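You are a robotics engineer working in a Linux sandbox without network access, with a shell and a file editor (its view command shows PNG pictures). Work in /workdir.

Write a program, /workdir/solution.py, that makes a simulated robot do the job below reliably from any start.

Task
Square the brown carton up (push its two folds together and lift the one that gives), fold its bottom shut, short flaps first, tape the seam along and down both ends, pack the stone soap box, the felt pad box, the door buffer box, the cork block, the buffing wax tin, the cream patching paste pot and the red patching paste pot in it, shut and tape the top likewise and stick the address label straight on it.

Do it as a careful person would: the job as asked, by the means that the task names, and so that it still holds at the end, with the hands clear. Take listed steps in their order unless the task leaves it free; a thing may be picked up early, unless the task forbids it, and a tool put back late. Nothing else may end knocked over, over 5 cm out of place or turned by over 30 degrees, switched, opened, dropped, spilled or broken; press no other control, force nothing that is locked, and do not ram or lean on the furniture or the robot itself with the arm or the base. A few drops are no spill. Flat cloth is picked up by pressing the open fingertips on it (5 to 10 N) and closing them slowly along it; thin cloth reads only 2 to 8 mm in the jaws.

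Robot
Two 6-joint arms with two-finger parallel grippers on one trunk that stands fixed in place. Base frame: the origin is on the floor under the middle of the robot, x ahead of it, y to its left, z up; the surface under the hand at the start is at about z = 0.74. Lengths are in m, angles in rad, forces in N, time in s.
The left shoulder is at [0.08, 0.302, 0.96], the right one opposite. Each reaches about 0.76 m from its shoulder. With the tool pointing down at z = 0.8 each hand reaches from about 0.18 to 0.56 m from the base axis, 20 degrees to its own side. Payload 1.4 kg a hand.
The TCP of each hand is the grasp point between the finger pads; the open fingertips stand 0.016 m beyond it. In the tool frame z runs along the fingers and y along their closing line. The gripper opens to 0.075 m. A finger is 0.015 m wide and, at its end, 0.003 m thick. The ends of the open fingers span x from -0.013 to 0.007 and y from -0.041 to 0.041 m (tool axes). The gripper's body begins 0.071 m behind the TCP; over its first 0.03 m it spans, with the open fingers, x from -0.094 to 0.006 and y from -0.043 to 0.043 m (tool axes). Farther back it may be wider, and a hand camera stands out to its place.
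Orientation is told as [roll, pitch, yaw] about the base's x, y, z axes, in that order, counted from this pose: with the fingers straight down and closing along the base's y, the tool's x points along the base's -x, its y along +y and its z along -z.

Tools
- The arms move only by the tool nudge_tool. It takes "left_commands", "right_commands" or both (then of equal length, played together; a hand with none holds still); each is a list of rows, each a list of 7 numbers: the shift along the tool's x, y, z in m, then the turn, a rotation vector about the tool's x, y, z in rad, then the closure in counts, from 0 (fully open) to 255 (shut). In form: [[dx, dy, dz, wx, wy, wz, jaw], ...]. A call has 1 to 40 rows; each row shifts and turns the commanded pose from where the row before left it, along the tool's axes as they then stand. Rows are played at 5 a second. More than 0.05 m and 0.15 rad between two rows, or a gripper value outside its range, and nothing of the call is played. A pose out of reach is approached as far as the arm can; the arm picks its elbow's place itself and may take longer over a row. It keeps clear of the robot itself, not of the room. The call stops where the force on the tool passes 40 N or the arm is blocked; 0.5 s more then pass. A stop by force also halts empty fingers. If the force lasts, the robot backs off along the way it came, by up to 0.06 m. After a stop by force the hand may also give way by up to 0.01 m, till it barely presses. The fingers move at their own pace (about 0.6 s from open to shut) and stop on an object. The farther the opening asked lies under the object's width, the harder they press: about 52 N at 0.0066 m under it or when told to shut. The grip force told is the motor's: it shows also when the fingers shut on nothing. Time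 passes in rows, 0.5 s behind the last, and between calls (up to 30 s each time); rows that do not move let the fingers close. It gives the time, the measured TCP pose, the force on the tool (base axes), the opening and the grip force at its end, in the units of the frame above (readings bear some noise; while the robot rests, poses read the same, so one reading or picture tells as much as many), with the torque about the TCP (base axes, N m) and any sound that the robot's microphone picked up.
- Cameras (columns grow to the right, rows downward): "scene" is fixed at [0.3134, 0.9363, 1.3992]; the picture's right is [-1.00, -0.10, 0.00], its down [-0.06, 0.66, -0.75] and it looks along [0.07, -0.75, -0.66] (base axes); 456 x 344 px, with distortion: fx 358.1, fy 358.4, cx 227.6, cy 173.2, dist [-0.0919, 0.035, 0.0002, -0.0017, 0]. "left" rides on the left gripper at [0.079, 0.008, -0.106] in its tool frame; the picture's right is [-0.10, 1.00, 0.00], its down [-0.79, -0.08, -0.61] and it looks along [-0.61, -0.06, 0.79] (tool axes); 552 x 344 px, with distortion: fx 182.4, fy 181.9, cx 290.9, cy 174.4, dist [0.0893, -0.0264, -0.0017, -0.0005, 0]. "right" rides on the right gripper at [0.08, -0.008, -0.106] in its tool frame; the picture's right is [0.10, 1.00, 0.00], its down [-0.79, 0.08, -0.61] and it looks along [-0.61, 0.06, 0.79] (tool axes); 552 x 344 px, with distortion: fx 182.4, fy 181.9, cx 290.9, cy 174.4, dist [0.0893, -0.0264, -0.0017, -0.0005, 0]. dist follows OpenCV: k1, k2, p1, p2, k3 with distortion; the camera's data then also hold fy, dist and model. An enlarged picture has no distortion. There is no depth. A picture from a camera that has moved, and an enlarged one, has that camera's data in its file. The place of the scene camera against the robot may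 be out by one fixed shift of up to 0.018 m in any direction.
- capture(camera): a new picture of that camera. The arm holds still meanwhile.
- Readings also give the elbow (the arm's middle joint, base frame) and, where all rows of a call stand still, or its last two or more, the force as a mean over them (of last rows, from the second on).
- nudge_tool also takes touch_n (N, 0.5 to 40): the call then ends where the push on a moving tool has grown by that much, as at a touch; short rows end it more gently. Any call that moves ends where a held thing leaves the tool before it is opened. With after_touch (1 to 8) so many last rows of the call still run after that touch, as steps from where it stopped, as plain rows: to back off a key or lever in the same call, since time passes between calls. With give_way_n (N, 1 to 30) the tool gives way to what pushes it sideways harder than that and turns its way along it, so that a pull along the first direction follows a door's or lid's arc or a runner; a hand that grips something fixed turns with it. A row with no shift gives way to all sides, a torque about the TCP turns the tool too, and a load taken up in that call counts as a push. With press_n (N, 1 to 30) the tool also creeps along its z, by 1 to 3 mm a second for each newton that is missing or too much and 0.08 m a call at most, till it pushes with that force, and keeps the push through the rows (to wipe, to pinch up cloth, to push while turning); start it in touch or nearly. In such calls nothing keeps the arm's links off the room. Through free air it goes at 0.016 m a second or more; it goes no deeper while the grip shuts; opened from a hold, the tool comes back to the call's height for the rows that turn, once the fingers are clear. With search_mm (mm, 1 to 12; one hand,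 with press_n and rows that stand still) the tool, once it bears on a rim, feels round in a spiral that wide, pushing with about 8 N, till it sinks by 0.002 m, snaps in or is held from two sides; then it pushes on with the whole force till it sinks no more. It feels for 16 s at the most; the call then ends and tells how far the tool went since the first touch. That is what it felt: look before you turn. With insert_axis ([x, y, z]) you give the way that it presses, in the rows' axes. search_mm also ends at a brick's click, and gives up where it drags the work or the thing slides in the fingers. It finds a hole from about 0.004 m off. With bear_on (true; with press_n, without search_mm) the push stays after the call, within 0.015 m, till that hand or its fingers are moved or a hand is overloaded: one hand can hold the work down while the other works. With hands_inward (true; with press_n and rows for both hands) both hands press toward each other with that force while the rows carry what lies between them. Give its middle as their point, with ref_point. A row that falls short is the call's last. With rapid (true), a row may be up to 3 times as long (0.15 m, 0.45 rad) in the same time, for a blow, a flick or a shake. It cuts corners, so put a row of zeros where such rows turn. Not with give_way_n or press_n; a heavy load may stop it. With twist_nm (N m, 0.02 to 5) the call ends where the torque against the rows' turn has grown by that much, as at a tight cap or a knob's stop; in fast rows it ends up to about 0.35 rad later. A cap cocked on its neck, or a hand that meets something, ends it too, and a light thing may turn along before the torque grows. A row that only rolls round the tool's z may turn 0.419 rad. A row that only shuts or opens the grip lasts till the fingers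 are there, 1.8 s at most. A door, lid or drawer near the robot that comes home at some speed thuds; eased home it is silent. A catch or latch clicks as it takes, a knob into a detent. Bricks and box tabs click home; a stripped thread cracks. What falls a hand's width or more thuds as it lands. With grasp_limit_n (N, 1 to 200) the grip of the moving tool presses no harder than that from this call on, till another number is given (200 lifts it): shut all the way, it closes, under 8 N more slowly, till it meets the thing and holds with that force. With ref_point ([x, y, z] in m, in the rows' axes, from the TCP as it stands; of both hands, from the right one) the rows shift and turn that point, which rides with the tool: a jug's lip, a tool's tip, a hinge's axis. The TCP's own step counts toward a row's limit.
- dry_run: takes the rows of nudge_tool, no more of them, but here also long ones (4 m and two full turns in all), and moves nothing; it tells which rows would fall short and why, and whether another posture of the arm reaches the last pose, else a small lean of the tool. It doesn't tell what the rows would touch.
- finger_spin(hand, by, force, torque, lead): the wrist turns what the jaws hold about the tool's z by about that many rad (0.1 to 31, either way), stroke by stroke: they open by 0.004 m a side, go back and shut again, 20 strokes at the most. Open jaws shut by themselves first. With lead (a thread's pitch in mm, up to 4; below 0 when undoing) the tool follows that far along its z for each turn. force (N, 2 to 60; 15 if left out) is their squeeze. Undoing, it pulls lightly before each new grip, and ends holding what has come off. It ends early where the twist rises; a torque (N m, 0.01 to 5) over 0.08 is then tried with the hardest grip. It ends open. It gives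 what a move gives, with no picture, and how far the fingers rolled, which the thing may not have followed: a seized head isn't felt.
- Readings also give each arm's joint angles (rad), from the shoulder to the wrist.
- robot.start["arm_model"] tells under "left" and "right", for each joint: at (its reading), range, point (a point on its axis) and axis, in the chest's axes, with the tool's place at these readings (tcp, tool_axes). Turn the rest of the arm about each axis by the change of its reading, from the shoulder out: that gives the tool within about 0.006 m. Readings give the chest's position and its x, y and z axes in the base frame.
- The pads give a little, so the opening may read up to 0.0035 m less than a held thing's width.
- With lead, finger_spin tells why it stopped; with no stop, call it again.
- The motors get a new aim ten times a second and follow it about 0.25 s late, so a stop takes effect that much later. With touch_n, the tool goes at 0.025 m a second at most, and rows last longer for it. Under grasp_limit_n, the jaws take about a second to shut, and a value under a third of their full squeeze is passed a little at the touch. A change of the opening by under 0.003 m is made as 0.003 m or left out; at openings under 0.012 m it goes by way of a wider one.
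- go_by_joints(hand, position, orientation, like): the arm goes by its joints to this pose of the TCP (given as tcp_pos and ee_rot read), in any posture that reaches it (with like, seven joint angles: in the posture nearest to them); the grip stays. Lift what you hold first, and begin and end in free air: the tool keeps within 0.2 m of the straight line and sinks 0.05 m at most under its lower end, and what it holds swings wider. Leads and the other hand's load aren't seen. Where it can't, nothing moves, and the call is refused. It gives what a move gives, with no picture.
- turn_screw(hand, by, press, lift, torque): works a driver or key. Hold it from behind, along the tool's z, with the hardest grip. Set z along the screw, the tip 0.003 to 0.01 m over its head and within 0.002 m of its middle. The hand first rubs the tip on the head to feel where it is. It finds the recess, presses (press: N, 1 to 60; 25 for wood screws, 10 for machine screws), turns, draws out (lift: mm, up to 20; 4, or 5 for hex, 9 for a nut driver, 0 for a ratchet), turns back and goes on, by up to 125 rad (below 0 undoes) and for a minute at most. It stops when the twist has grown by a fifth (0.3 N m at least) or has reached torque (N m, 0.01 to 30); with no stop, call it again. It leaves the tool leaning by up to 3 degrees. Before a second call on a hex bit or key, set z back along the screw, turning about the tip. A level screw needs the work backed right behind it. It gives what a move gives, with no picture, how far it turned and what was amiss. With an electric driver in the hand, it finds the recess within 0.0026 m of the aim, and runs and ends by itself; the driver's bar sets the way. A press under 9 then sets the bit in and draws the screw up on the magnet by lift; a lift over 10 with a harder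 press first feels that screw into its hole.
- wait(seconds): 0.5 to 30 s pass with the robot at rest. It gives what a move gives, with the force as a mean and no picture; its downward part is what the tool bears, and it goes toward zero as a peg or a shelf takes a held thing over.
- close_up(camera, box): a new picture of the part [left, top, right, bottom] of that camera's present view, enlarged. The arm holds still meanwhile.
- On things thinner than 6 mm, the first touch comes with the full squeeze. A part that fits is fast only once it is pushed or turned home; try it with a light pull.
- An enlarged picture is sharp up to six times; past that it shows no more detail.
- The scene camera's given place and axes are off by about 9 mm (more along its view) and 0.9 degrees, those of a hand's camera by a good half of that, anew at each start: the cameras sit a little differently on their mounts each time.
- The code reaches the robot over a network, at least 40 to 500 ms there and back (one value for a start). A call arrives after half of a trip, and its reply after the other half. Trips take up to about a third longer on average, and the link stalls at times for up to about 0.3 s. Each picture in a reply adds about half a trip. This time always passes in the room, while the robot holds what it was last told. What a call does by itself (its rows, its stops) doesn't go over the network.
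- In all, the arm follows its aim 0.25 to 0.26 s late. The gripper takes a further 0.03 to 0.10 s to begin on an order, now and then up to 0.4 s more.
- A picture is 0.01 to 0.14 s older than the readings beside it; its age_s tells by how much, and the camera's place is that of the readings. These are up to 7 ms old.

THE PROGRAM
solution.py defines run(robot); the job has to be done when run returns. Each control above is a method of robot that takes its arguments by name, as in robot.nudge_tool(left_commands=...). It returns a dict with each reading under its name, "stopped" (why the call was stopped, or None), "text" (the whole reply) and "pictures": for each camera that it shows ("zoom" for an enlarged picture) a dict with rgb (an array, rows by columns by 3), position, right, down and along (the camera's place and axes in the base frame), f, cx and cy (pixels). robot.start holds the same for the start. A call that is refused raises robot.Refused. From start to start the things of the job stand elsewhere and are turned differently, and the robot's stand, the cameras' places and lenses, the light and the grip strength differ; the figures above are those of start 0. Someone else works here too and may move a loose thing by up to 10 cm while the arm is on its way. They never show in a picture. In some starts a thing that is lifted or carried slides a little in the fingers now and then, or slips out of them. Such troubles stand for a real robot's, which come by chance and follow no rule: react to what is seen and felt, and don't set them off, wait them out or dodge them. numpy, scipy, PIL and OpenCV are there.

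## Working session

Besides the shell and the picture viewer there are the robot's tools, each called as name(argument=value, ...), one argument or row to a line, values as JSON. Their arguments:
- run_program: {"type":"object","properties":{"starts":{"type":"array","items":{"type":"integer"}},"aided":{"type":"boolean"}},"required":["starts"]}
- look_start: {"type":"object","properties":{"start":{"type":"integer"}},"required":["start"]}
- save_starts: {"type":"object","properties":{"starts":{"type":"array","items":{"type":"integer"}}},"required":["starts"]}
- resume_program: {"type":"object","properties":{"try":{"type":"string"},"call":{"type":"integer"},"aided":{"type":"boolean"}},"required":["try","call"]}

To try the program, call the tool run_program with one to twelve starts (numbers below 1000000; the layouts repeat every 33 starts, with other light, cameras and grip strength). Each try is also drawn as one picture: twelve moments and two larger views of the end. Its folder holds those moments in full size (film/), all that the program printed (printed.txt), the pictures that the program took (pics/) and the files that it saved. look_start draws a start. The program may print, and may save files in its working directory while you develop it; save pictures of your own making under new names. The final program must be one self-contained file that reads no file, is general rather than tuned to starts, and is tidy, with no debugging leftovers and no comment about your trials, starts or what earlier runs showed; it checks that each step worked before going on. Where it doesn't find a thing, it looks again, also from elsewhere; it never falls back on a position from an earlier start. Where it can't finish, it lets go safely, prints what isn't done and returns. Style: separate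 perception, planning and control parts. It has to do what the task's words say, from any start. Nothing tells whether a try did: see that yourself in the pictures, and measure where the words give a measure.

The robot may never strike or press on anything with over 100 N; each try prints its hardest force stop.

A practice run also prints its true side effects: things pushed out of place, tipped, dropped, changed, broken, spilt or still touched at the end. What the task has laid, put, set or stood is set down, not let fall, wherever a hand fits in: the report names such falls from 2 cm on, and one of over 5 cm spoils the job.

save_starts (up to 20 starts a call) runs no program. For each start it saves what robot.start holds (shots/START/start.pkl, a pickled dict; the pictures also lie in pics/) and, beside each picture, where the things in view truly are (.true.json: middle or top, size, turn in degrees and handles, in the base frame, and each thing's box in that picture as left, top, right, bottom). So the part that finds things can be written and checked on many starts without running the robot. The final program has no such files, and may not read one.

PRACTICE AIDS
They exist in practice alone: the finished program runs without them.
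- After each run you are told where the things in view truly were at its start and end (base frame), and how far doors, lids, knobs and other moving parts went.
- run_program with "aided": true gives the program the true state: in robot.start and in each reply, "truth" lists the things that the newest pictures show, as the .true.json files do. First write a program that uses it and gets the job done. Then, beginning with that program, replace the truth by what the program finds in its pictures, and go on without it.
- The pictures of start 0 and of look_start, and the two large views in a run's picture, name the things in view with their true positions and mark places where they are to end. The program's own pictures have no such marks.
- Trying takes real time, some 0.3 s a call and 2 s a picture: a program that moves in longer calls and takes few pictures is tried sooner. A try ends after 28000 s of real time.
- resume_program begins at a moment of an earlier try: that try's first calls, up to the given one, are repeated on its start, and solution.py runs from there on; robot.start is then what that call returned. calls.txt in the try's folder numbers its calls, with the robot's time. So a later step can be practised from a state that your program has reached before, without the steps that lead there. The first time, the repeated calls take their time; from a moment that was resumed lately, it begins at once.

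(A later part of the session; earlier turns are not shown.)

```bash
cd /workdir; cat src/60_job.py
```

```text
# ======================================================================================================================
# The job
# ======================================================================================================================

class Job:
    def __init__(self, robot):
        self.rig = Rig(robot)
        self.eyes = Eyes(self.rig)
        self.blocks, self.held = {}, {}

    def travel(self, hand, pose, opening=None):
        """A path through free air to this pose, round the things on the bench."""
        path = self.rig.path(hand)
        hull = hand_hull(max(path.opening, opening or 0))
        if hand in self.held:
            hull = np.vstack([hull, self.held[hand]])
        for via in clear_way(hand, path.pose, pose, hull, list(self.blocks.values())):
            path.swing(via, opening=opening, push=ZERO)
        return path

    def swing(self, opening=None, **poses):
        """Through free air to these poses."""
        return self.rig.play(*[self.rig.path(hand).swing(pose, opening=opening) for hand, pose in poses.items()])

    def survey(self):
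        rig = self.rig
        calibration = Calibration(rig.arms)
        for poses in SURVEY + SURVEY[:1]:
            rig.play(*[rig.path(hand).swing((pose[:3], facing(0, *pose[3:]))).hold() for hand, pose in zip(HANDS, poses)])
            for hand in HANDS:
                calibration.add(rig.look(hand))
                if sum(mark[0] == hand for mark in calibration.marks) < 4:
                    calibration.add_fingers(rig.look(hand, FINGER_BOX))
        if calibration.solve() > 0.0015:
            raise Trouble("the hand cameras' pictures of the bench don't agree")
        for hand in HANDS:
            rig.arms[hand].goal = rig.pose(hand)
        self.eyes.overview = calibration.views

    def drag_flat(self, start, end):
        rig = self.rig
        ways = {hand: drag_way(hand, start, end) for hand in HANDS}
        self.swing(0, **{hand: shifted(ways[hand][0], Z * 0.08) for hand in HANDS})
        paths = []
        for hand, way in ways.items():
            path = rig.path(hand).line(shifted(way[0], Z * 0.012)).line(way[0], rows=2).hold(2, push=-Z * 5)
            for pose in way[1:]:
                path.line(pose, rows=1 + int(norm(end.centre - start.centre) / 0.1))
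            paths.append(path.hold().hold(push=ZERO).by(Z * 0.06))
        rig.play(*paths)

    def push_folds(self, flat, rise):
        """Push the folds together and lift the right one half way. Returns its poses by angle, or None if it didn't give."""
        rig = self.rig
        stop = with_point(flat.at(FLAT_LEFT + 0.008, 0, BENCH), facing(flat.yaw, 0, -35), TIP + Y * 0.003)
        beside = shifted(fold_way(flat, -FOLD_HEIGHT)(2), -flat.left * 0.014)

        def span():
            return norm(rig.tip('left') - rig.tip('right'))

        rig.play(rig.path('left').swing(shifted(stop, Z * 0.04), opening=0).line(stop, rows=4).hold(2, push=-Z * 3),
                 rig.path('right').swing(shifted(beside, Z * 0.04), opening=FOLD_OPENING).line(beside, rows=4)
                 .hold(2, push=-Z * 5))
        at_fold = fold_way(Place(flat.at(0.012), flat.yaw), np.clip(rig.miss('right')[2], -0.006, 0.004) - 0.0015 + rise)
        rig.play(rig.path('right').hold(push=ZERO).line(shifted(at_fold(2), -flat.left * 0.024), rows=2)
                 .by(flat.left * 0.004, rows=2))
        rig.settle('right', tolerance=0.001)
        rig.play(rig.path('right').line(shifted(at_fold(2), flat.left * 0.014), rows=8))
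        rig.play(rig.path('left').hold(3, push=-Z * 2 - flat.left * 7),
                 rig.path('right').line(at_fold(2), rows=3, push=flat.left * 7))
        flat_span, gave = span(), False
        if rig.miss('right') @ flat.left < 0.009:
            left, right = rig.path('left'), rig.path('right')
            for angle, squeeze in ((2, 14), (2, 21), (3, 28), (4, 30), (6, 30), (8, 28), (10, 24), (12, 20), (14, 17),
                                   (17, 14), (21, 11), (25, 9), (30, 8), (35, 7), (40, 7), (45, 7)):
                left.hold(push=-Z * 2 - flat.left * squeeze)
                right.through([at_fold(angle)], push=flat.left * squeeze - Z * np.interp(angle, [10, 40], [0, 2]))
            rig.play(left, right)
            gave = 0.014 < flat_span - span() < 0.04
        if gave:
            return at_fold
        rig.play(rig.path('left').hold(8, push=ZERO).by(flat.left * 0.01 + Z * 0.04),
                 rig.path('right').line(shifted(at_fold(4), -flat.left * 0.005), rows=8, push=ZERO).by(-flat.left * 0.02)
                 .by(Z * 0.04))
        return None

    def raise_walls(self, flat, at_fold):
        """Go on from half way, and hold the walls past square until their creases have set."""
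        rig = self.rig
        left, right = rig.path('left'), rig.path('right')
        for angle in range(50, 95, 5):
            squeeze = np.interp(angle, [45, 60, 90], [6, 4, 2.5])
            left.hold(push=-Z * 2 - flat.left * squeeze)
            right.through([at_fold(angle)], push=flat.left * squeeze - Z * np.interp(angle, [40, 80], [2, 6]))
        rig.play(left, right)
        rig.play(rig.path('left').by(flat.left * 0.015 + Z * 0.01, rows=3, push=ZERO).by(flat.left * 0.06 + Z * 0.14))
        rig.play(rig.path('right').through([at_fold(angle) for angle in np.linspace(95, OVERBEND, 10)], push=-Z * 4))
        rig.wait(15)
        right = rig.path('right').through([at_fold(angle) for angle in np.linspace(OVERBEND, 100, 8)], push=-Z * 2)
        rig.play(right.hold(2, push=ZERO).by(Z * 0.03 - flat.left * 0.02, step=0.012).swing(REST['right']))

    def roll_over(self, start, rolled, end, grip):
        rig = self.rig
        ways = roll_ways(start, rolled, end, grip)
        outward = {hand: start.left * SIDE[hand] for hand in HANDS}
        rig.play(*[self.travel(hand, shifted(ways[hand][0], outward[hand] * 0.03 + Z * 0.05), 0)
                   .line(shifted(ways[hand][0], outward[hand] * 0.015)) for hand in HANDS])
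        rig.settle(*HANDS)
        rig.play(*[rig.path(hand).line(ways[hand][0], rows=3).hold(4, push=-outward[hand] * 7) for hand in HANDS])
        paths = {hand: rig.path(hand) for hand in HANDS}
        for left, right in list(zip(ways['left'], ways['right']))[1:]:
            squeeze = unit(right[0] + right[1] @ TIP - left[0] - left[1] @ TIP) * 7
            paths['left'].through([left], push=squeeze - Z * 0.5)
            paths['right'].through([right], push=-squeeze - Z * 0.5)
        for hand, path in paths.items():
            path.hold(2).hold(3, push=ZERO).by(end.left * SIDE[hand] * 0.025, rows=3).by(Z * 0.1)
        rig.play(*paths.values())

    def stand_up(self, lying, end, height):
        """Take the lying carton by its upper long flap and stand it with that end up."""
        rig = self.rig
        way = stand_way(lying, end, height)
        self.blocks['carton'] = lying_block(lying)
        rig.play(self.travel('left', shifted(way[0], lying.left * 0.02 - lying.far * 0.06), 0.06)
                 .line(way[0], step=0.015)
                 .line(way[1], rows=3, opening=0.02).line(way[2], rows=4, opening=0), grasp_limit_n=30)
        path = rig.path('left')
        for pose in way[3:]:
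            path.line(pose, step=0.02, turn=0.08)
        rig.play(path.hold(2, push=-Z * 2).hold(push=ZERO))
        rig.play(rig.path('left').hold(3, opening=0.04).line(backed(way[-1], 0.06), step=0.02), grasp_limit_n=FULL_GRIP)
        self.blocks['carton'] = standing_block(end, BENCH + height + FLAP)
        rig.play(self.travel('left', REST['left']))

    def slide_by_flap(self, start, end, rim):
        """Move the standing carton by its near long flap."""
        rig = self.rig
        pose = flap_pinch(start, rim)
        rig.play(self.travel('left', backed(pose, 0.06), 0.06))
        rig.settle('left')
        rig.play(rig.path('left').line(pose, step=0.02).hold(4, opening=0), grasp_limit_n=40)
        path = rig.path('left')
        for part in np.linspace(0, 1, 5)[1:]:
            path.line(flap_pinch(start.toward(end, part), rim), step=0.015, turn=0.06)
        rig.play(path)
        rig.settle('left')
        rig.play(rig.path('left').hold(3, opening=0.03).line(backed(path.pose, 0.06), step=0.02), grasp_limit_n=FULL_GRIP)
        self.blocks['carton'] = standing_block(end, rim + FLAP)

    def fold_pair(self, carton, rim, short):
        """Both hands fold two opposite flaps in together, so that their pushes cancel, and hold them to set the creases.

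        The arms are much softer than the creases are even, so each push is adjusted to how far its flap has come."""
        rig = self.rig
        flaps = {hand: Flap(hand, carton, rim, short) for hand in HANDS}
        effort = {hand: 1.0 for hand in HANDS}
        last, aimed = (151 if short else 92), -20

        def along(hand, angles, shares):
            path = rig.path(hand)
            for angle, share in zip(angles, shares):
                pose, push = flaps[hand].touch(angle)
                path.through([pose], push=push * share * effort[hand])
            return path

        first = {hand: flaps[hand].touch(aimed)[0] for hand in HANDS}
        rig.play(*[self.travel(hand, shifted(first[hand], Z * 0.05), 0).line(first[hand]) for hand in HANDS])
        rig.settle(*HANDS)
        target = 20
        for _ in range(14):
            angles = np.linspace(aimed, target, int(abs(target - aimed) / 5) + 2)[1:]
            rig.play(*[along(hand, angles, np.ones(len(angles))) for hand in HANDS])
            aimed = target
            reached = {hand: flaps[hand].angle_at(rig.tip(hand), aimed) for hand in HANDS}
            behind = min(reached.values())
            if aimed == last and behind > last - (4 if short else 10):
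                break
            for hand in HANDS:
                effort[hand] = np.clip(effort[hand] + 0.012 * (aimed - reached[hand]), 0.5, 1.7)
            target = np.clip(behind + (15 if behind < 45 else 28), aimed, last)
        rig.wait(20 if short else 4)
        angles = np.linspace(aimed, 0.5 * aimed, 10)[1:]
        rig.play(*[along(hand, angles, np.linspace(0.6, 0, 9) ** 2).by(Z * 0.06) for hand in HANDS])

    def take_gun(self, gun, to_work):
        rig = self.rig
        pose = handle_pose(gun, to_work)
        rig.play(rig.path('right').swing(shifted(pose, Z * 0.09), opening=0.065).line(shifted(pose, Z * 0.045)))
        rig.settle('right')
        rig.play(rig.path('right').line(pose, step=0.015).hold(3, opening=0))
        rig.arms['right'].carried = [(Z * GUN_WEIGHT, on_gun(-0.01, 0, to_work))]
        rig.play(rig.path('right').by(Z * 0.04, rows=5))

    def lay_gun(self, gun, to_work):
        rig = self.rig
        pose = handle_pose(gun, to_work)
        rig.play(rig.path('right').swing(shifted(pose, Z * 0.04)).line(pose, step=0.008))
        rig.arms['right'].carried = []
        rig.play(rig.path('right').hold(3).hold(3, opening=0.065).by(Z * 0.09))

    def run_tape(self, carton, top):
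        """With the gun in hand: up the right wall, along the seam and down the left wall.

        The tape only sticks where the roller bears on it, so the left hand holds the flaps down and the carton still."""
        rig = self.rig
        end = HALF_LENGTH + CARD / 2 + ROLLER
        rig.arms['right'].push_point = on_gun(*ROLLER_AT)

        def roll(*stations):
            """Through stations (along, height over the top, tilt, push along, push down). Returns where the roller is."""
            path = rig.path('right')
            for along, height, tilt, push, down in stations:
                path.line(roller_pose(carton, along, top + height, tilt), step=0.008, turn=0.06,
                          push=carton.left * push - Z * down)
            rig.play(path)
            position, axes = rig.pose('right')
            roller = position + axes @ on_gun(*ROLLER_AT)
            return (roller - carton.centre) @ carton.left, roller[2] - top

        rig.play(self.travel('left', seam_pose(carton, 0.07, top + 0.07), 0.05),
                 self.travel('right', roller_pose(carton, -end - 0.03, top - TAIL, 0)))
        rig.settle(*HANDS)
        rig.play(rig.path('left').line(seam_pose(carton, 0.07, top + 0.04)).line(seam_pose(carton, 0.07, top), rows=8, push=-Z * 14))
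        wall, _ = roll((-end, -TAIL, 0, 0, 0), (-end, -TAIL, 0, 3, 0), (-end, -TAIL, 0, 6, 0))
        wall, _ = roll((wall, -0.014, 0, 6, 0), (wall, -0.008, 0, 3, 0), (wall, -0.004, 0, 0.5, 0))
        _, level = roll((wall, 0.014, 0, 0, 0), (wall + 0.02, 0.015, 0, 0, 0), (wall + 0.02, ROLLER, 0, 0, 4),
                        (wall + 0.022, ROLLER, 0, 0.5, 8))
        _, level = roll((wall + 0.05, level, 0, 1, 9), (-0.03, level, 0, 1, 10))
        steady = steady_pose(carton, top)
        rig.play(rig.path('left').hold(3, push=ZERO).line(backed(rig.arms['left'].goal, 0.04), opening=0)
                 .swing(shifted(steady, Z * 0.04)).line(steady, rows=4).hold(5, push=-Z * 20))
        wall += 2 * end
        _, level = roll((0.03, level, -18, 0.5, 9), (wall - 0.035, level, FAR_TILT, 0.5, 8))
        roll((wall - 0.016, level, FAR_TILT, 0, 6.5))
        roll((wall - 0.016, level, FAR_TILT, 0, 2), (wall - 0.016, level, FAR_TILT, 0, 0), (wall, level - 0.002, FAR_TILT, 0, 0),
             (wall + 0.002, level - 0.02, FAR_TILT, 0, 1))
        wall, _ = roll((wall, level - 0.02, FAR_TILT, -3, 1), (wall, level - 0.02, FAR_TILT, -6, 1))
        roll((wall, level - ROLLER - TAIL, FAR_TILT, -6, 1))
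        roll((wall, level - ROLLER - TAIL, FAR_TILT, -2, 0), (wall + 0.01, level - ROLLER - TAIL, FAR_TILT, 0, 0))
        rig.play(rig.path('right').line(roller_pose(carton, wall + 0.01, top + 0.05, -15), step=0.015)
                 .line(roller_pose(carton, 0, top + 0.08, 0)))
        rig.play(rig.path('left').hold(3, push=ZERO).by(Z * 0.03).line(backed(shifted(steady, Z * 0.03), 0.06)))
        rig.arms['right'].push_point = TIP
```

```bash
cd /workdir; cat dev/dbg.py dev/dry.py dev/ov.py dev/lay.py dev/plot_lay.py dev/s_pack.py dev/lg.sh dev/mos.py dev/build.py; cat solution.py
```

```text
import time,pickle,os,sys,json,traceback
import job
from job import *
np.set_printoptions(precision=4,suppress=True,linewidth=200)
_log=[None]
def log(*a):
    if _log[0] is None: _log[0]=open('log.txt','a')
    print(*a,file=_log[0],flush=True)
class D: sounds=True;n=0;T={};all=[];tag='';keep=True;verbose=False;split=0;strict=True;fix=(.009,.001,1.2)
_call=Rig.call;_look=Rig.look;_play=Rig.play
def note(r):
    for t in r.get('truth',[]):
        t=dict(t)
        for k in ('centre','top'):
            if k in t: t[k]=(about_z(rad(D.fix[2]))@t[k]+[D.fix[0],D.fix[1],0]).round(4).tolist()
        if 'yaw' in t: t['yaw']+=D.fix[2]
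        D.T[t['name'].replace('brown carton ','')]=dict(t,n=D.n)
    if 'truth' in r: D.all=r['truth']
def call(s,tool,**k):
    r=_call(s,tool,**k);D.n+=1;note(r)
    for l in r.get('text','').split('\n'):
        if l and ':' not in l[:45] and 'joints allow' not in l and tool not in('capture','close_up'): log(f'    #{D.n} NOTE',l)
    if r.get('heard') and D.sounds: log(f'    #{D.n} heard',r['heard'])
    return r
def look(s,camera,box=None):
    v=_look(s,camera,box)
    if D.keep:
        os.makedirs('v',exist_ok=True);nm=f"v/{D.n:03d}_{camera[0]}{'z' if box is not None else ''}_{sys._getframe(1).f_code.co_name[:12]}"
        cv2.imwrite(nm+'.png',v.rgb[...,::-1]);pickle.dump((v,D.all),open(nm+'.pkl','wb'));v.name=nm
    return v
def play(s,*paths,**k):
    for p in paths:
        m=min(reach_margin(p.hand,r[0]) for r in p.rows)
        if m<0: log('  !! margin',p.hand,round(m,2),[np.degrees(solve_arm(p.hand,r[0])[0]).round() for r in p.rows if reach_margin(p.hand,r[0])==m][0])
        if m<-0.1 and D.strict: raise Exception('margin')
    fr=sys._getframe(1)
    n=max(len(p.rows) for p in paths)
    if D.split and n>D.split and fr.f_code.co_name!='swing':
        import copy
        for i in range(0,n,D.split):
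            qs=[copy.copy(p) for p in paths]
            for q in qs: q.rows=q.rows[i:i+D.split] or q.rows[-1:]
            ok=_play(s,*qs,**k)
            if not ok or i+D.split>=n: break
            show(s,f' .{i+D.split}',[p.hand for p in paths])
    else: ok=_play(s,*paths,**k)
    if not ok: log(f'  STOP #{D.n} {fr.f_code.co_name}:{fr.f_lineno}',s.stop[:150])
    tag=fr.f_code.co_name
    if tag=='roll':
        L=fr.f_locals;p,R=s.pose('right');q=p+R@on_gun(*ROLLER_AT)-L['carton'].centre
        tag='roll %.0f %.0f %.0f'%(q@L['carton'].left*1e3,q@L['carton'].far*1e3,(q[2]+BENCH-L['top'])*1e3)
    if D.verbose: show(s,tag,[p.hand for p in paths],True)
    if not ok and D.strict and 'left the tool' not in s.stop and 'touch_n' not in k: s.look('scene');raise Exception('stop')
    return ok
Rig.call=call;Rig.look=look;Rig.play=play
def state():
    o=[]
    for k,t in D.T.items():
        if t['n']>=D.n and 'now' in t and abs(t['now'])>2.5 and 'wall' not in k: o.append(f"{''.join(w[0] for w in k.split())}={t['now']:.0f}")
    if any(k.endswith('wall') and t['n']>=D.n for k,t in D.T.items()): o.append(f'W={90-shear():.1f}')
    t=D.T.get('brown carton')
    if t and t['n']>=D.n: o.append(f"|{[round(x*1000) for x in t['centre']]} y{t['yaw']:.0f} t{t['tilt']}")
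    return ' '.join(sorted(o))
def show(g,tag='',hands=HANDS,st=True):
    o=f"#{D.n} t={g.reply['clock']:.0f} {tag}"
    for h in hands:
        p,R=g.pose(h)
        o+=f" {h[0].upper()}{(p*1000).round().astype(int).tolist()} e{(g.miss(h)*1000).round().astype(int).tolist()} F{np.round(g.reply[h+'_wrist_force']).astype(int).tolist()} w{g.width(h)*1000:.0f}"
    log((o+(' '+state() if st else '')).replace(', ',','))
def ckpt(obj,name):
    g=obj if isinstance(obj,Rig) else obj.rig
    rb,rp=g.robot,g.reply;g.robot=None;g.reply={k:v for k,v in rp.items() if k!='pictures'}
    pickle.dump((obj,D.n,D.T,D.all),open(f'ck_{name}.pkl','wb'));g.robot,g.reply=rb,rp
    log('CKPT',name,'call',D.n,'t',rp['clock'])
def restore(robot,path):
    obj,D.n,D.T,D.all=pickle.load(open('/workdir/runs/'+path,'rb'))
    (obj if isinstance(obj,Rig) else obj.rig).robot=robot
    if not isinstance(obj,Rig):
        for k in ('blocks','held'): obj.__dict__.setdefault(k,{})
    return obj
def shear():
    ws=[(v['n'],v['now'] if 'back' not in k else 180-v['now']) for k,v in D.T.items() if k.endswith('wall')]
    return 90-max(ws)[1]
def t_flat():
    t=D.T['brown carton'];return Place(t['centre'],t['yaw']+90)
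def t_lying():
    t=D.T['brown carton'];p=Place(t['centre'],wrap(t['yaw']+90,180));return Place(p.at(-0.0765*sind(shear())),p.yaw)
def t_stand():
    t=D.T['brown carton'];sh=shear();a=wrap(t['yaw']+90,180);fr=np.array(t['centre']);i=np.array(D.T['inside']['top'])
    s=np.sign((i-fr)@heading(a));return Place(fr+s*0.0765*heading(a-sh),a-sh/2)
def t_gun():
    t=D.T['red tape gun'];p=Place(t['centre'],t['yaw']);return Place(p.at(0.008,0.033),p.yaw)
def zoom(g,point,half,cam='scene'):
    v=g.lenses[cam] if cam=='scene' else g.look(cam)
    u=v.project(np.array(point,float));r=half*v.lens[0,0]/norm(point-v.position);H,W=v.rgb.shape[:2]
    return g.look(cam,[max(0,u[0]-r*1.3),max(0,u[1]-r),min(W,u[0]+r*1.3),min(H,u[1]+r)])
def edge(c,d): return Place(c.at(0,d),c.yaw)
from dbg import *
import dbg
from s_tape import full,body
class Dry: out=[];quiet=False
def dplay(s,*paths,**k):
    fr=sys._getframe(1);n=max(len(p.rows) for p in paths);o=''
    cur={h:s.arms[h] for h in HANDS};hh=9;bd=9
    for i in range(n):
        for p in paths:
            a=s.arms[p.hand];a.goal,a.opening,a.push=p.rows[min(i,len(p.rows)-1)]
        b=[full(h,cur[h].goal,hand_hull(cur[h].opening)) for h in HANDS]
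        hh=min(hh,(cdist(b[0][0],b[1][0])-b[0][1][:,None]-b[1][1]).min());bd=min(bd,*[body(m[:-2],r[:-2]) for m,r in b])
    ms=[min(reach_margin(p.hand,r[0]) for r in p.rows) for p in paths]
    if not Dry.quiet or min(ms)<.03 or hh<.01 or bd<0: print(f'{fr.f_code.co_name}:{fr.f_lineno} rows {n}',*[f'{p.hand[0]} {m:.2f}' for p,m in zip(paths,ms)],'hands %.3f body %.3f'%(hh,bd),'  <<<' if min(ms)<.03 or hh<.01 or bd<0 else '')
    return True
Rig.play=dplay;Rig.pose=lambda s,h:s.arms[h].goal;Rig.wait=lambda s,t:None;Rig.look=lambda *a,**k:None
def dry(path='052_start9/ck_short.pkl'):
    j=restore(None,path)
    for h in HANDS: j.rig.arms[h].goal=REST[h]
    return j
from dbg import *
import glob
def draw(v,im,pts,col,closed=False):
    pts=np.array(pts,float)
    if closed: pts=np.vstack([pts,pts[:1]])
    P=np.vstack([np.linspace(a,b,12) for a,b in zip(pts,pts[1:])]) if len(pts)>1 else pts
    u=v.project(P)
    if len(u)==1: cv2.circle(im,tuple((u[0]*16).astype(int)),40,col,1,cv2.LINE_AA,4)
    else: cv2.polylines(im,[(u*16).astype(np.int32)],False,col,1,cv2.LINE_AA,4)
def views(run,pat='*'): return [pickle.load(open(f,'rb'))[0] for f in sorted(glob.glob(f'/workdir/runs/{run}/v/{pat}.pkl'))]
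def save(ims,cols=3,sc=1,name='m'):
    H=max(i.shape[0] for i in ims);W=max(i.shape[1] for i in ims)
    ims=[cv2.copyMakeBorder(i,0,H-i.shape[0],0,W-i.shape[1],0) for i in ims]
    while len(ims)%cols: ims.append(np.zeros_like(ims[0]))
    m=np.vstack([np.hstack(ims[i:i+cols]) for i in range(0,len(ims),cols)])
    if sc!=1: m=cv2.resize(m,None,fx=sc,fy=sc,interpolation=cv2.INTER_AREA)
    cv2.imwrite(f'/workdir/tmp/{name}.png',m[...,::-1])
from dbg import *
import glob
def layout(s):
    T={}
    for f in glob.glob(f'/workdir/shots/{s}/pics/*.true.json'):
        for t in json.load(open(f))['things']:
            k=t['name']
            if 'pot' in k: k+=str(t['centre'])
            T[k]=t
    i=T.get('brown carton inside')
    if i: a=i['yaw']+90;c=np.array(i['top'])+heading(a)*0.045
    elif 'brown carton' in T: i=T['brown carton'];a=i['yaw']+90;c=np.array(i['centre'])
    else: a=0;c=np.zeros(3)
    c[2]=BENCH
    return T,c,a
if __name__=='__main__':
  for s in range(33):
    T,c,a=layout(s);g=T.get('red tape gun');lb=T.get('address label');l=heading(a+90);f=heading(a)
    goods=[np.array(t['centre']) for k,t in T.items() if any(w in k for w in('box','pot','tin','cork'))]
    near=sorted(goods,key=lambda p:norm((p-c)[:2]))[:2]
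    print(s,c[:2].round(2),int(a),'gun',g and np.round(g['centre'][:2],2),'lab',lb and (np.round(lb['centre'][:2],2),int(lb['yaw'])),'goods(f,l)',*[np.round([(p-c)@f,(p-c)@l],2) for p in near],len(goods))
from lay import *
ims=[]
S=300
def px(p): return (int((0.72-p[1])*S),int((0.92-p[0])*S))
def rect(im,c,yaw,l,w,col,th=1):
    P=[np.array(c[:2])+heading(yaw)[:2]*a*l/2+heading(yaw+90)[:2]*b*w/2 for a,b in((1,1),(1,-1),(-1,-1),(-1,1))]
    cv2.polylines(im,[np.array([px(p) for p in P])],True,col,th,cv2.LINE_AA)
cols={'soap':(0,90,255),'felt':(0,160,0),'buffer':(120,120,120),'cork':(140,70,0),'tin':(220,180,0),'pot':(255,0,0)}
names=set()
for s in range(33):
    T,c,a=layout(s);im=np.full((int(.72*S),int(1.36*S),3),255,np.uint8)
    for x in(.3,.5,.7): cv2.line(im,px((x,.72)),px((x,-.64)),(230,230,230))
    for y in(-.4,-.2,0,.2,.4,.6): cv2.line(im,px((.92,y)),px((.2,y)),(230,230,230) if y else (180,180,180))
    cv2.circle(im,px((.06,.3)),int(.5*S),(255,200,200))
    rect(im,c+heading(a+90)*-.075,a,.252,.37,(170,110,50),2)
    for k,t in T.items():
        names.add(t['name'])
        for n,col in cols.items():
            if n in k:
                if n in('tin','pot'): cv2.circle(im,px(t['centre']),int(t['size'][0]/2*S),col,2)
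                else: rect(im,t['centre'],t['yaw'],*t['size'][:2],col,2)
        if 'gun' in k or 'label' in k: rect(im,t['centre'],t['yaw'],*t['size'][:2],(0,0,0))
    cv2.putText(im,str(s),(3,15),0,.5,(0,0,0));cv2.rectangle(im,(0,0),im.shape[1::-1],(0,0,0));ims.append(im)
print(names)
from ov import save
save(ims,4)
from dry import *
def slot(c,along,across,z,pitch,roll,toward,skew=0):
    yaw=c.yaw+90*toward+skew
    # roll: fingers point outward across
    r=-np.sign(across)*toward*roll
    return with_point(c.at(along,across,z),facing(yaw,pitch,r))
S=[('R near',-.066,-.033,.766,28,12,-1,0),('R far',-.066,.033,.766,28,12,-1,0),('L mid',.07,0.01,.76,28,0,1,0),('L sk',.07,0.01,.76,28,0,1,-15),
   ('c near',0,-.033,.77,0,12,-1,0),('c far',0,.033,.77,0,12,-1,0),('pot n',0,-.028,.806,0,8,-1,0),('pot f',0,.028,.806,0,8,-1,0)]
print(' '*22,*[s[0] for s in S],'| short L R | flare L R')
for a in (5,-5,-15,-25):
  for cx,cy in ((.43,0),(.43,.04),(.43,.08),(.45,.04),(.45,.08),(.41,.04)):
    c=Place([cx,cy],a);o=[]
    for s in S:
        p=slot(c,*s[1:]);o.append(min(reach_margin('left',p),reach_margin('left',(at_height(p[0],.97),p[1]))))
    sh=[min(reach_margin(h,shifted(Flap(h,c,RIM['top'],True).touch(t)[0],Z*dz)) for t,dz in((-20,.05),(20,0),(60,0),(90,0),(120,0),(151,0))) for h in HANDS]
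    fl=[]
    for h in HANDS:
        e=c.left*SIDE[h];R=pointing(-Z-e*tand(30),e)
        fl.append(min(reach_margin(h,with_point(c.at(0,SIDE[h]*d,z),R)) for d,z in((.05,.96),(.0765,.905),(.135,.865))))
    print('%4d %.2f %.2f        '%(a,cx,cy),*['%6.2f'%x for x in o],'|',np.round(sh,2),np.round(fl,2))
#!/bin/bash
for d in /workdir/runs/${1}_*; do [ $(ls -d /workdir/runs/${1}_* | wc -l) -gt 1 ] && echo "== $d"
cut -c1-${3:-190} $d/log.txt | uniq | head -${2:-70}; tail -8 $d/printed.txt 2>/dev/null| cut -c1-200; done
import sys,glob,cv2,numpy as np,os
# usage: mos.py rundir cols scale idx...   (idx = prefix of picture file); hand pictures are turned upright
d=sys.argv[1];cols=int(sys.argv[2]);sc=float(sys.argv[3]);ims=[]
fs=[]
for a in sys.argv[4:]:
    if '-' in a and a.replace('-','').isdigit():
        lo,hi=map(int,a.split('-'))
        for i in range(lo,hi+1): fs+=sorted(glob.glob(f'{d}/pics/{i:03d}_*.png'))
    elif a.isdigit(): fs+=sorted(glob.glob(f'{d}/pics/{int(a):03d}_*.png'))
    else: fs+=sorted(glob.glob(f'{d}/{a}'))
for f in fs:
    im=cv2.imread(f)
    im=cv2.resize(im,None,fx=sc,fy=sc,interpolation=cv2.INTER_CUBIC if sc>1 else cv2.INTER_AREA)
    cv2.putText(im,os.path.basename(f)[:-4],(4,16),0,0.5,(255,0,255),1,cv2.LINE_AA);ims.append(im)
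H=max(i.shape[0] for i in ims);W=max(i.shape[1] for i in ims)
ims=[cv2.copyMakeBorder(i,0,H-i.shape[0],0,W-i.shape[1],0) for i in ims]
while len(ims)%cols: ims.append(np.zeros_like(ims[0]))
cv2.imwrite('/workdir/tmp/m.png',np.vstack([np.hstack(ims[i:i+cols]) for i in range(0,len(ims),cols)]))
import glob,sys
src=''.join(open(f).read() for f in sorted(glob.glob('/workdir/src/*.py')))
open('/workdir/dev/job.py','w').write(src.rstrip()+'\n')
if 'final' in sys.argv: open('/workdir/solution.py','w').write(src.rstrip()+'\n')
import sys; sys.path.insert(0,'/workdir/dev')
from dbg import *
def run(robot):
    j=restore(robot,'072_start9/ck_t2.pkl');g=rig=j.rig
    D.verbose=True;D.split=7
    t=D.T['brown carton'];l=Place(t['centre'],wrap(t['yaw']+90,180));j.blocks['carton']=lying_block(l)
    j.roll_over(edge(l,.054),Place([.39,0],0),Place([.362,0],0),(-.098,.12));g.look('scene');ckpt(j,'t3')
    log(D.T['brown carton'],D.T['inside'])
    j.blocks['carton']=standing_block(Place([.44,0],0),.92)
    g.play(*[j.travel(h,REST[h]) for h in HANDS]);g.look('left');g.look('right');ckpt(j,'up')
```

```bash
cd /workdir; python3 dev/plot_lay.py; ls tmp | head -30; cat dev/s_tape.py | head -30; ls runs/073_start9 runs/073_start9/v
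```

```text
{'stone soap box', 'brown carton right bottom flap', 'brown carton front top flap', 'felt pad box', 'buffing wax tin', 'patching paste pot', 'brown carton front bottom flap', 'door buffer box', 'brown carton inside', 'brown carton back bottom flap', 'label feeder', 'brown carton right top flap', 'address label', 'brown carton left bottom flap', 'cork block', 'red tape gun', 'brown carton right wall', 'brown carton back wall', 'brown carton', 'brown carton back top flap', 'brown carton left top flap', 'brown carton left wall'}
a.png
b.png
cal0.pkl
cal17.pkl
cal22.pkl
cal30.pkl
cal5.pkl
cal9.pkl
full0.pkl
full17.pkl
full22.pkl
full30.pkl
full5.pkl
full9.pkl
g30.png
g5.png
lay0.png
lay1.png
m.png
m2.png
mos0.png
mos1.png
mos2.png
s0_left.png
s0_right.png
s0_scene.png
from dbg import *
def hpose(gun,rev,gam):
    grip=-0.085 if rev else -0.10
    return gun.at(HANDLE_LEFT,grip,HANDLE_HEIGHT),facing(gun.yaw,gam,0,180*rev)
def gun_frame(c,al,z,t):
    ahead=-Z*cosd(t)+c.left*sind(t);up=-c.far;left=cross(up,ahead)
    Rg=np.column_stack([ahead,left,up]);o=c.at(al,0,z)-Rg@[ROLLER_AT[1],ROLLER_AT[0],0]
    return o,Rg
def rpose(c,al,z,t,rev,gam):
    o,Rg=gun_frame(c,al,z,t);p,R=hpose(Place(ZERO,0),rev,gam)
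    return o+Rg@(p-Z*GUN_HEIGHT),Rg@R
GB=np.array([(0,0,0,.058),(-.08,-.027,0,.02),(-.11,-.027,0,.02),(-.14,-.027,0,.02),(-.175,-.027,0,.02),(.107,-.06,.015,.016),(.107,-.06,-.015,.016),(.07,-.045,0,.03)])
def full(hand,p,hull):
    m,r=arm_balls(hand,p,hull);pv=chain(hand,solve_arm(hand,p)[0])[0]
    return np.vstack([m,(pv[1]+pv[2]*3)/4,(pv[1]+pv[2])/2,pv[1]]),np.r_[r,.045,.045,.06]
def body(m,r):
    m,r=m[:-3],r[:-3]
    d=np.stack([m[:,0]-.14,np.abs(m[:,1])-.38,m[:,2]-.93],1);a=np.linalg.norm(np.maximum(d,0),axis=1)+np.minimum(d.max(1),0)-r
    b=np.hypot(m[:,0]+.03,m[:,1])-.06-r
    return min(a.min(),b.min())
H22=hand_hull(.022)
def path(top): 
    h=.114+.0115
    return [(-h,top-.055,0),(-h,top,0),(-.05,top+.011,-5),(.05,top+.011,-25),(.11,top+.011,-42),(h,top-.055,-42)]
if __name__=='__main__':
  for rev,gam in((1,0),(1,-20),(1,15),(0,0),(0,20),(0,35),(0,50)):
    print('rev',rev,'gam',gam)
    for a in (15,30,45,60,75,90,105):
        row=[]
        for cx in (.42,.47,.52):
runs/073_start9:
calls.txt
ck_t3.pkl
ck_up.pkl
film
film.png
log.txt
pics
printed.txt
solution.py
v

runs/073_start9/v:
170_s_run.pkl
170_s_run.png
172_l_run.pkl
172_l_run.png
173_r_run.pkl
173_r_run.png
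```

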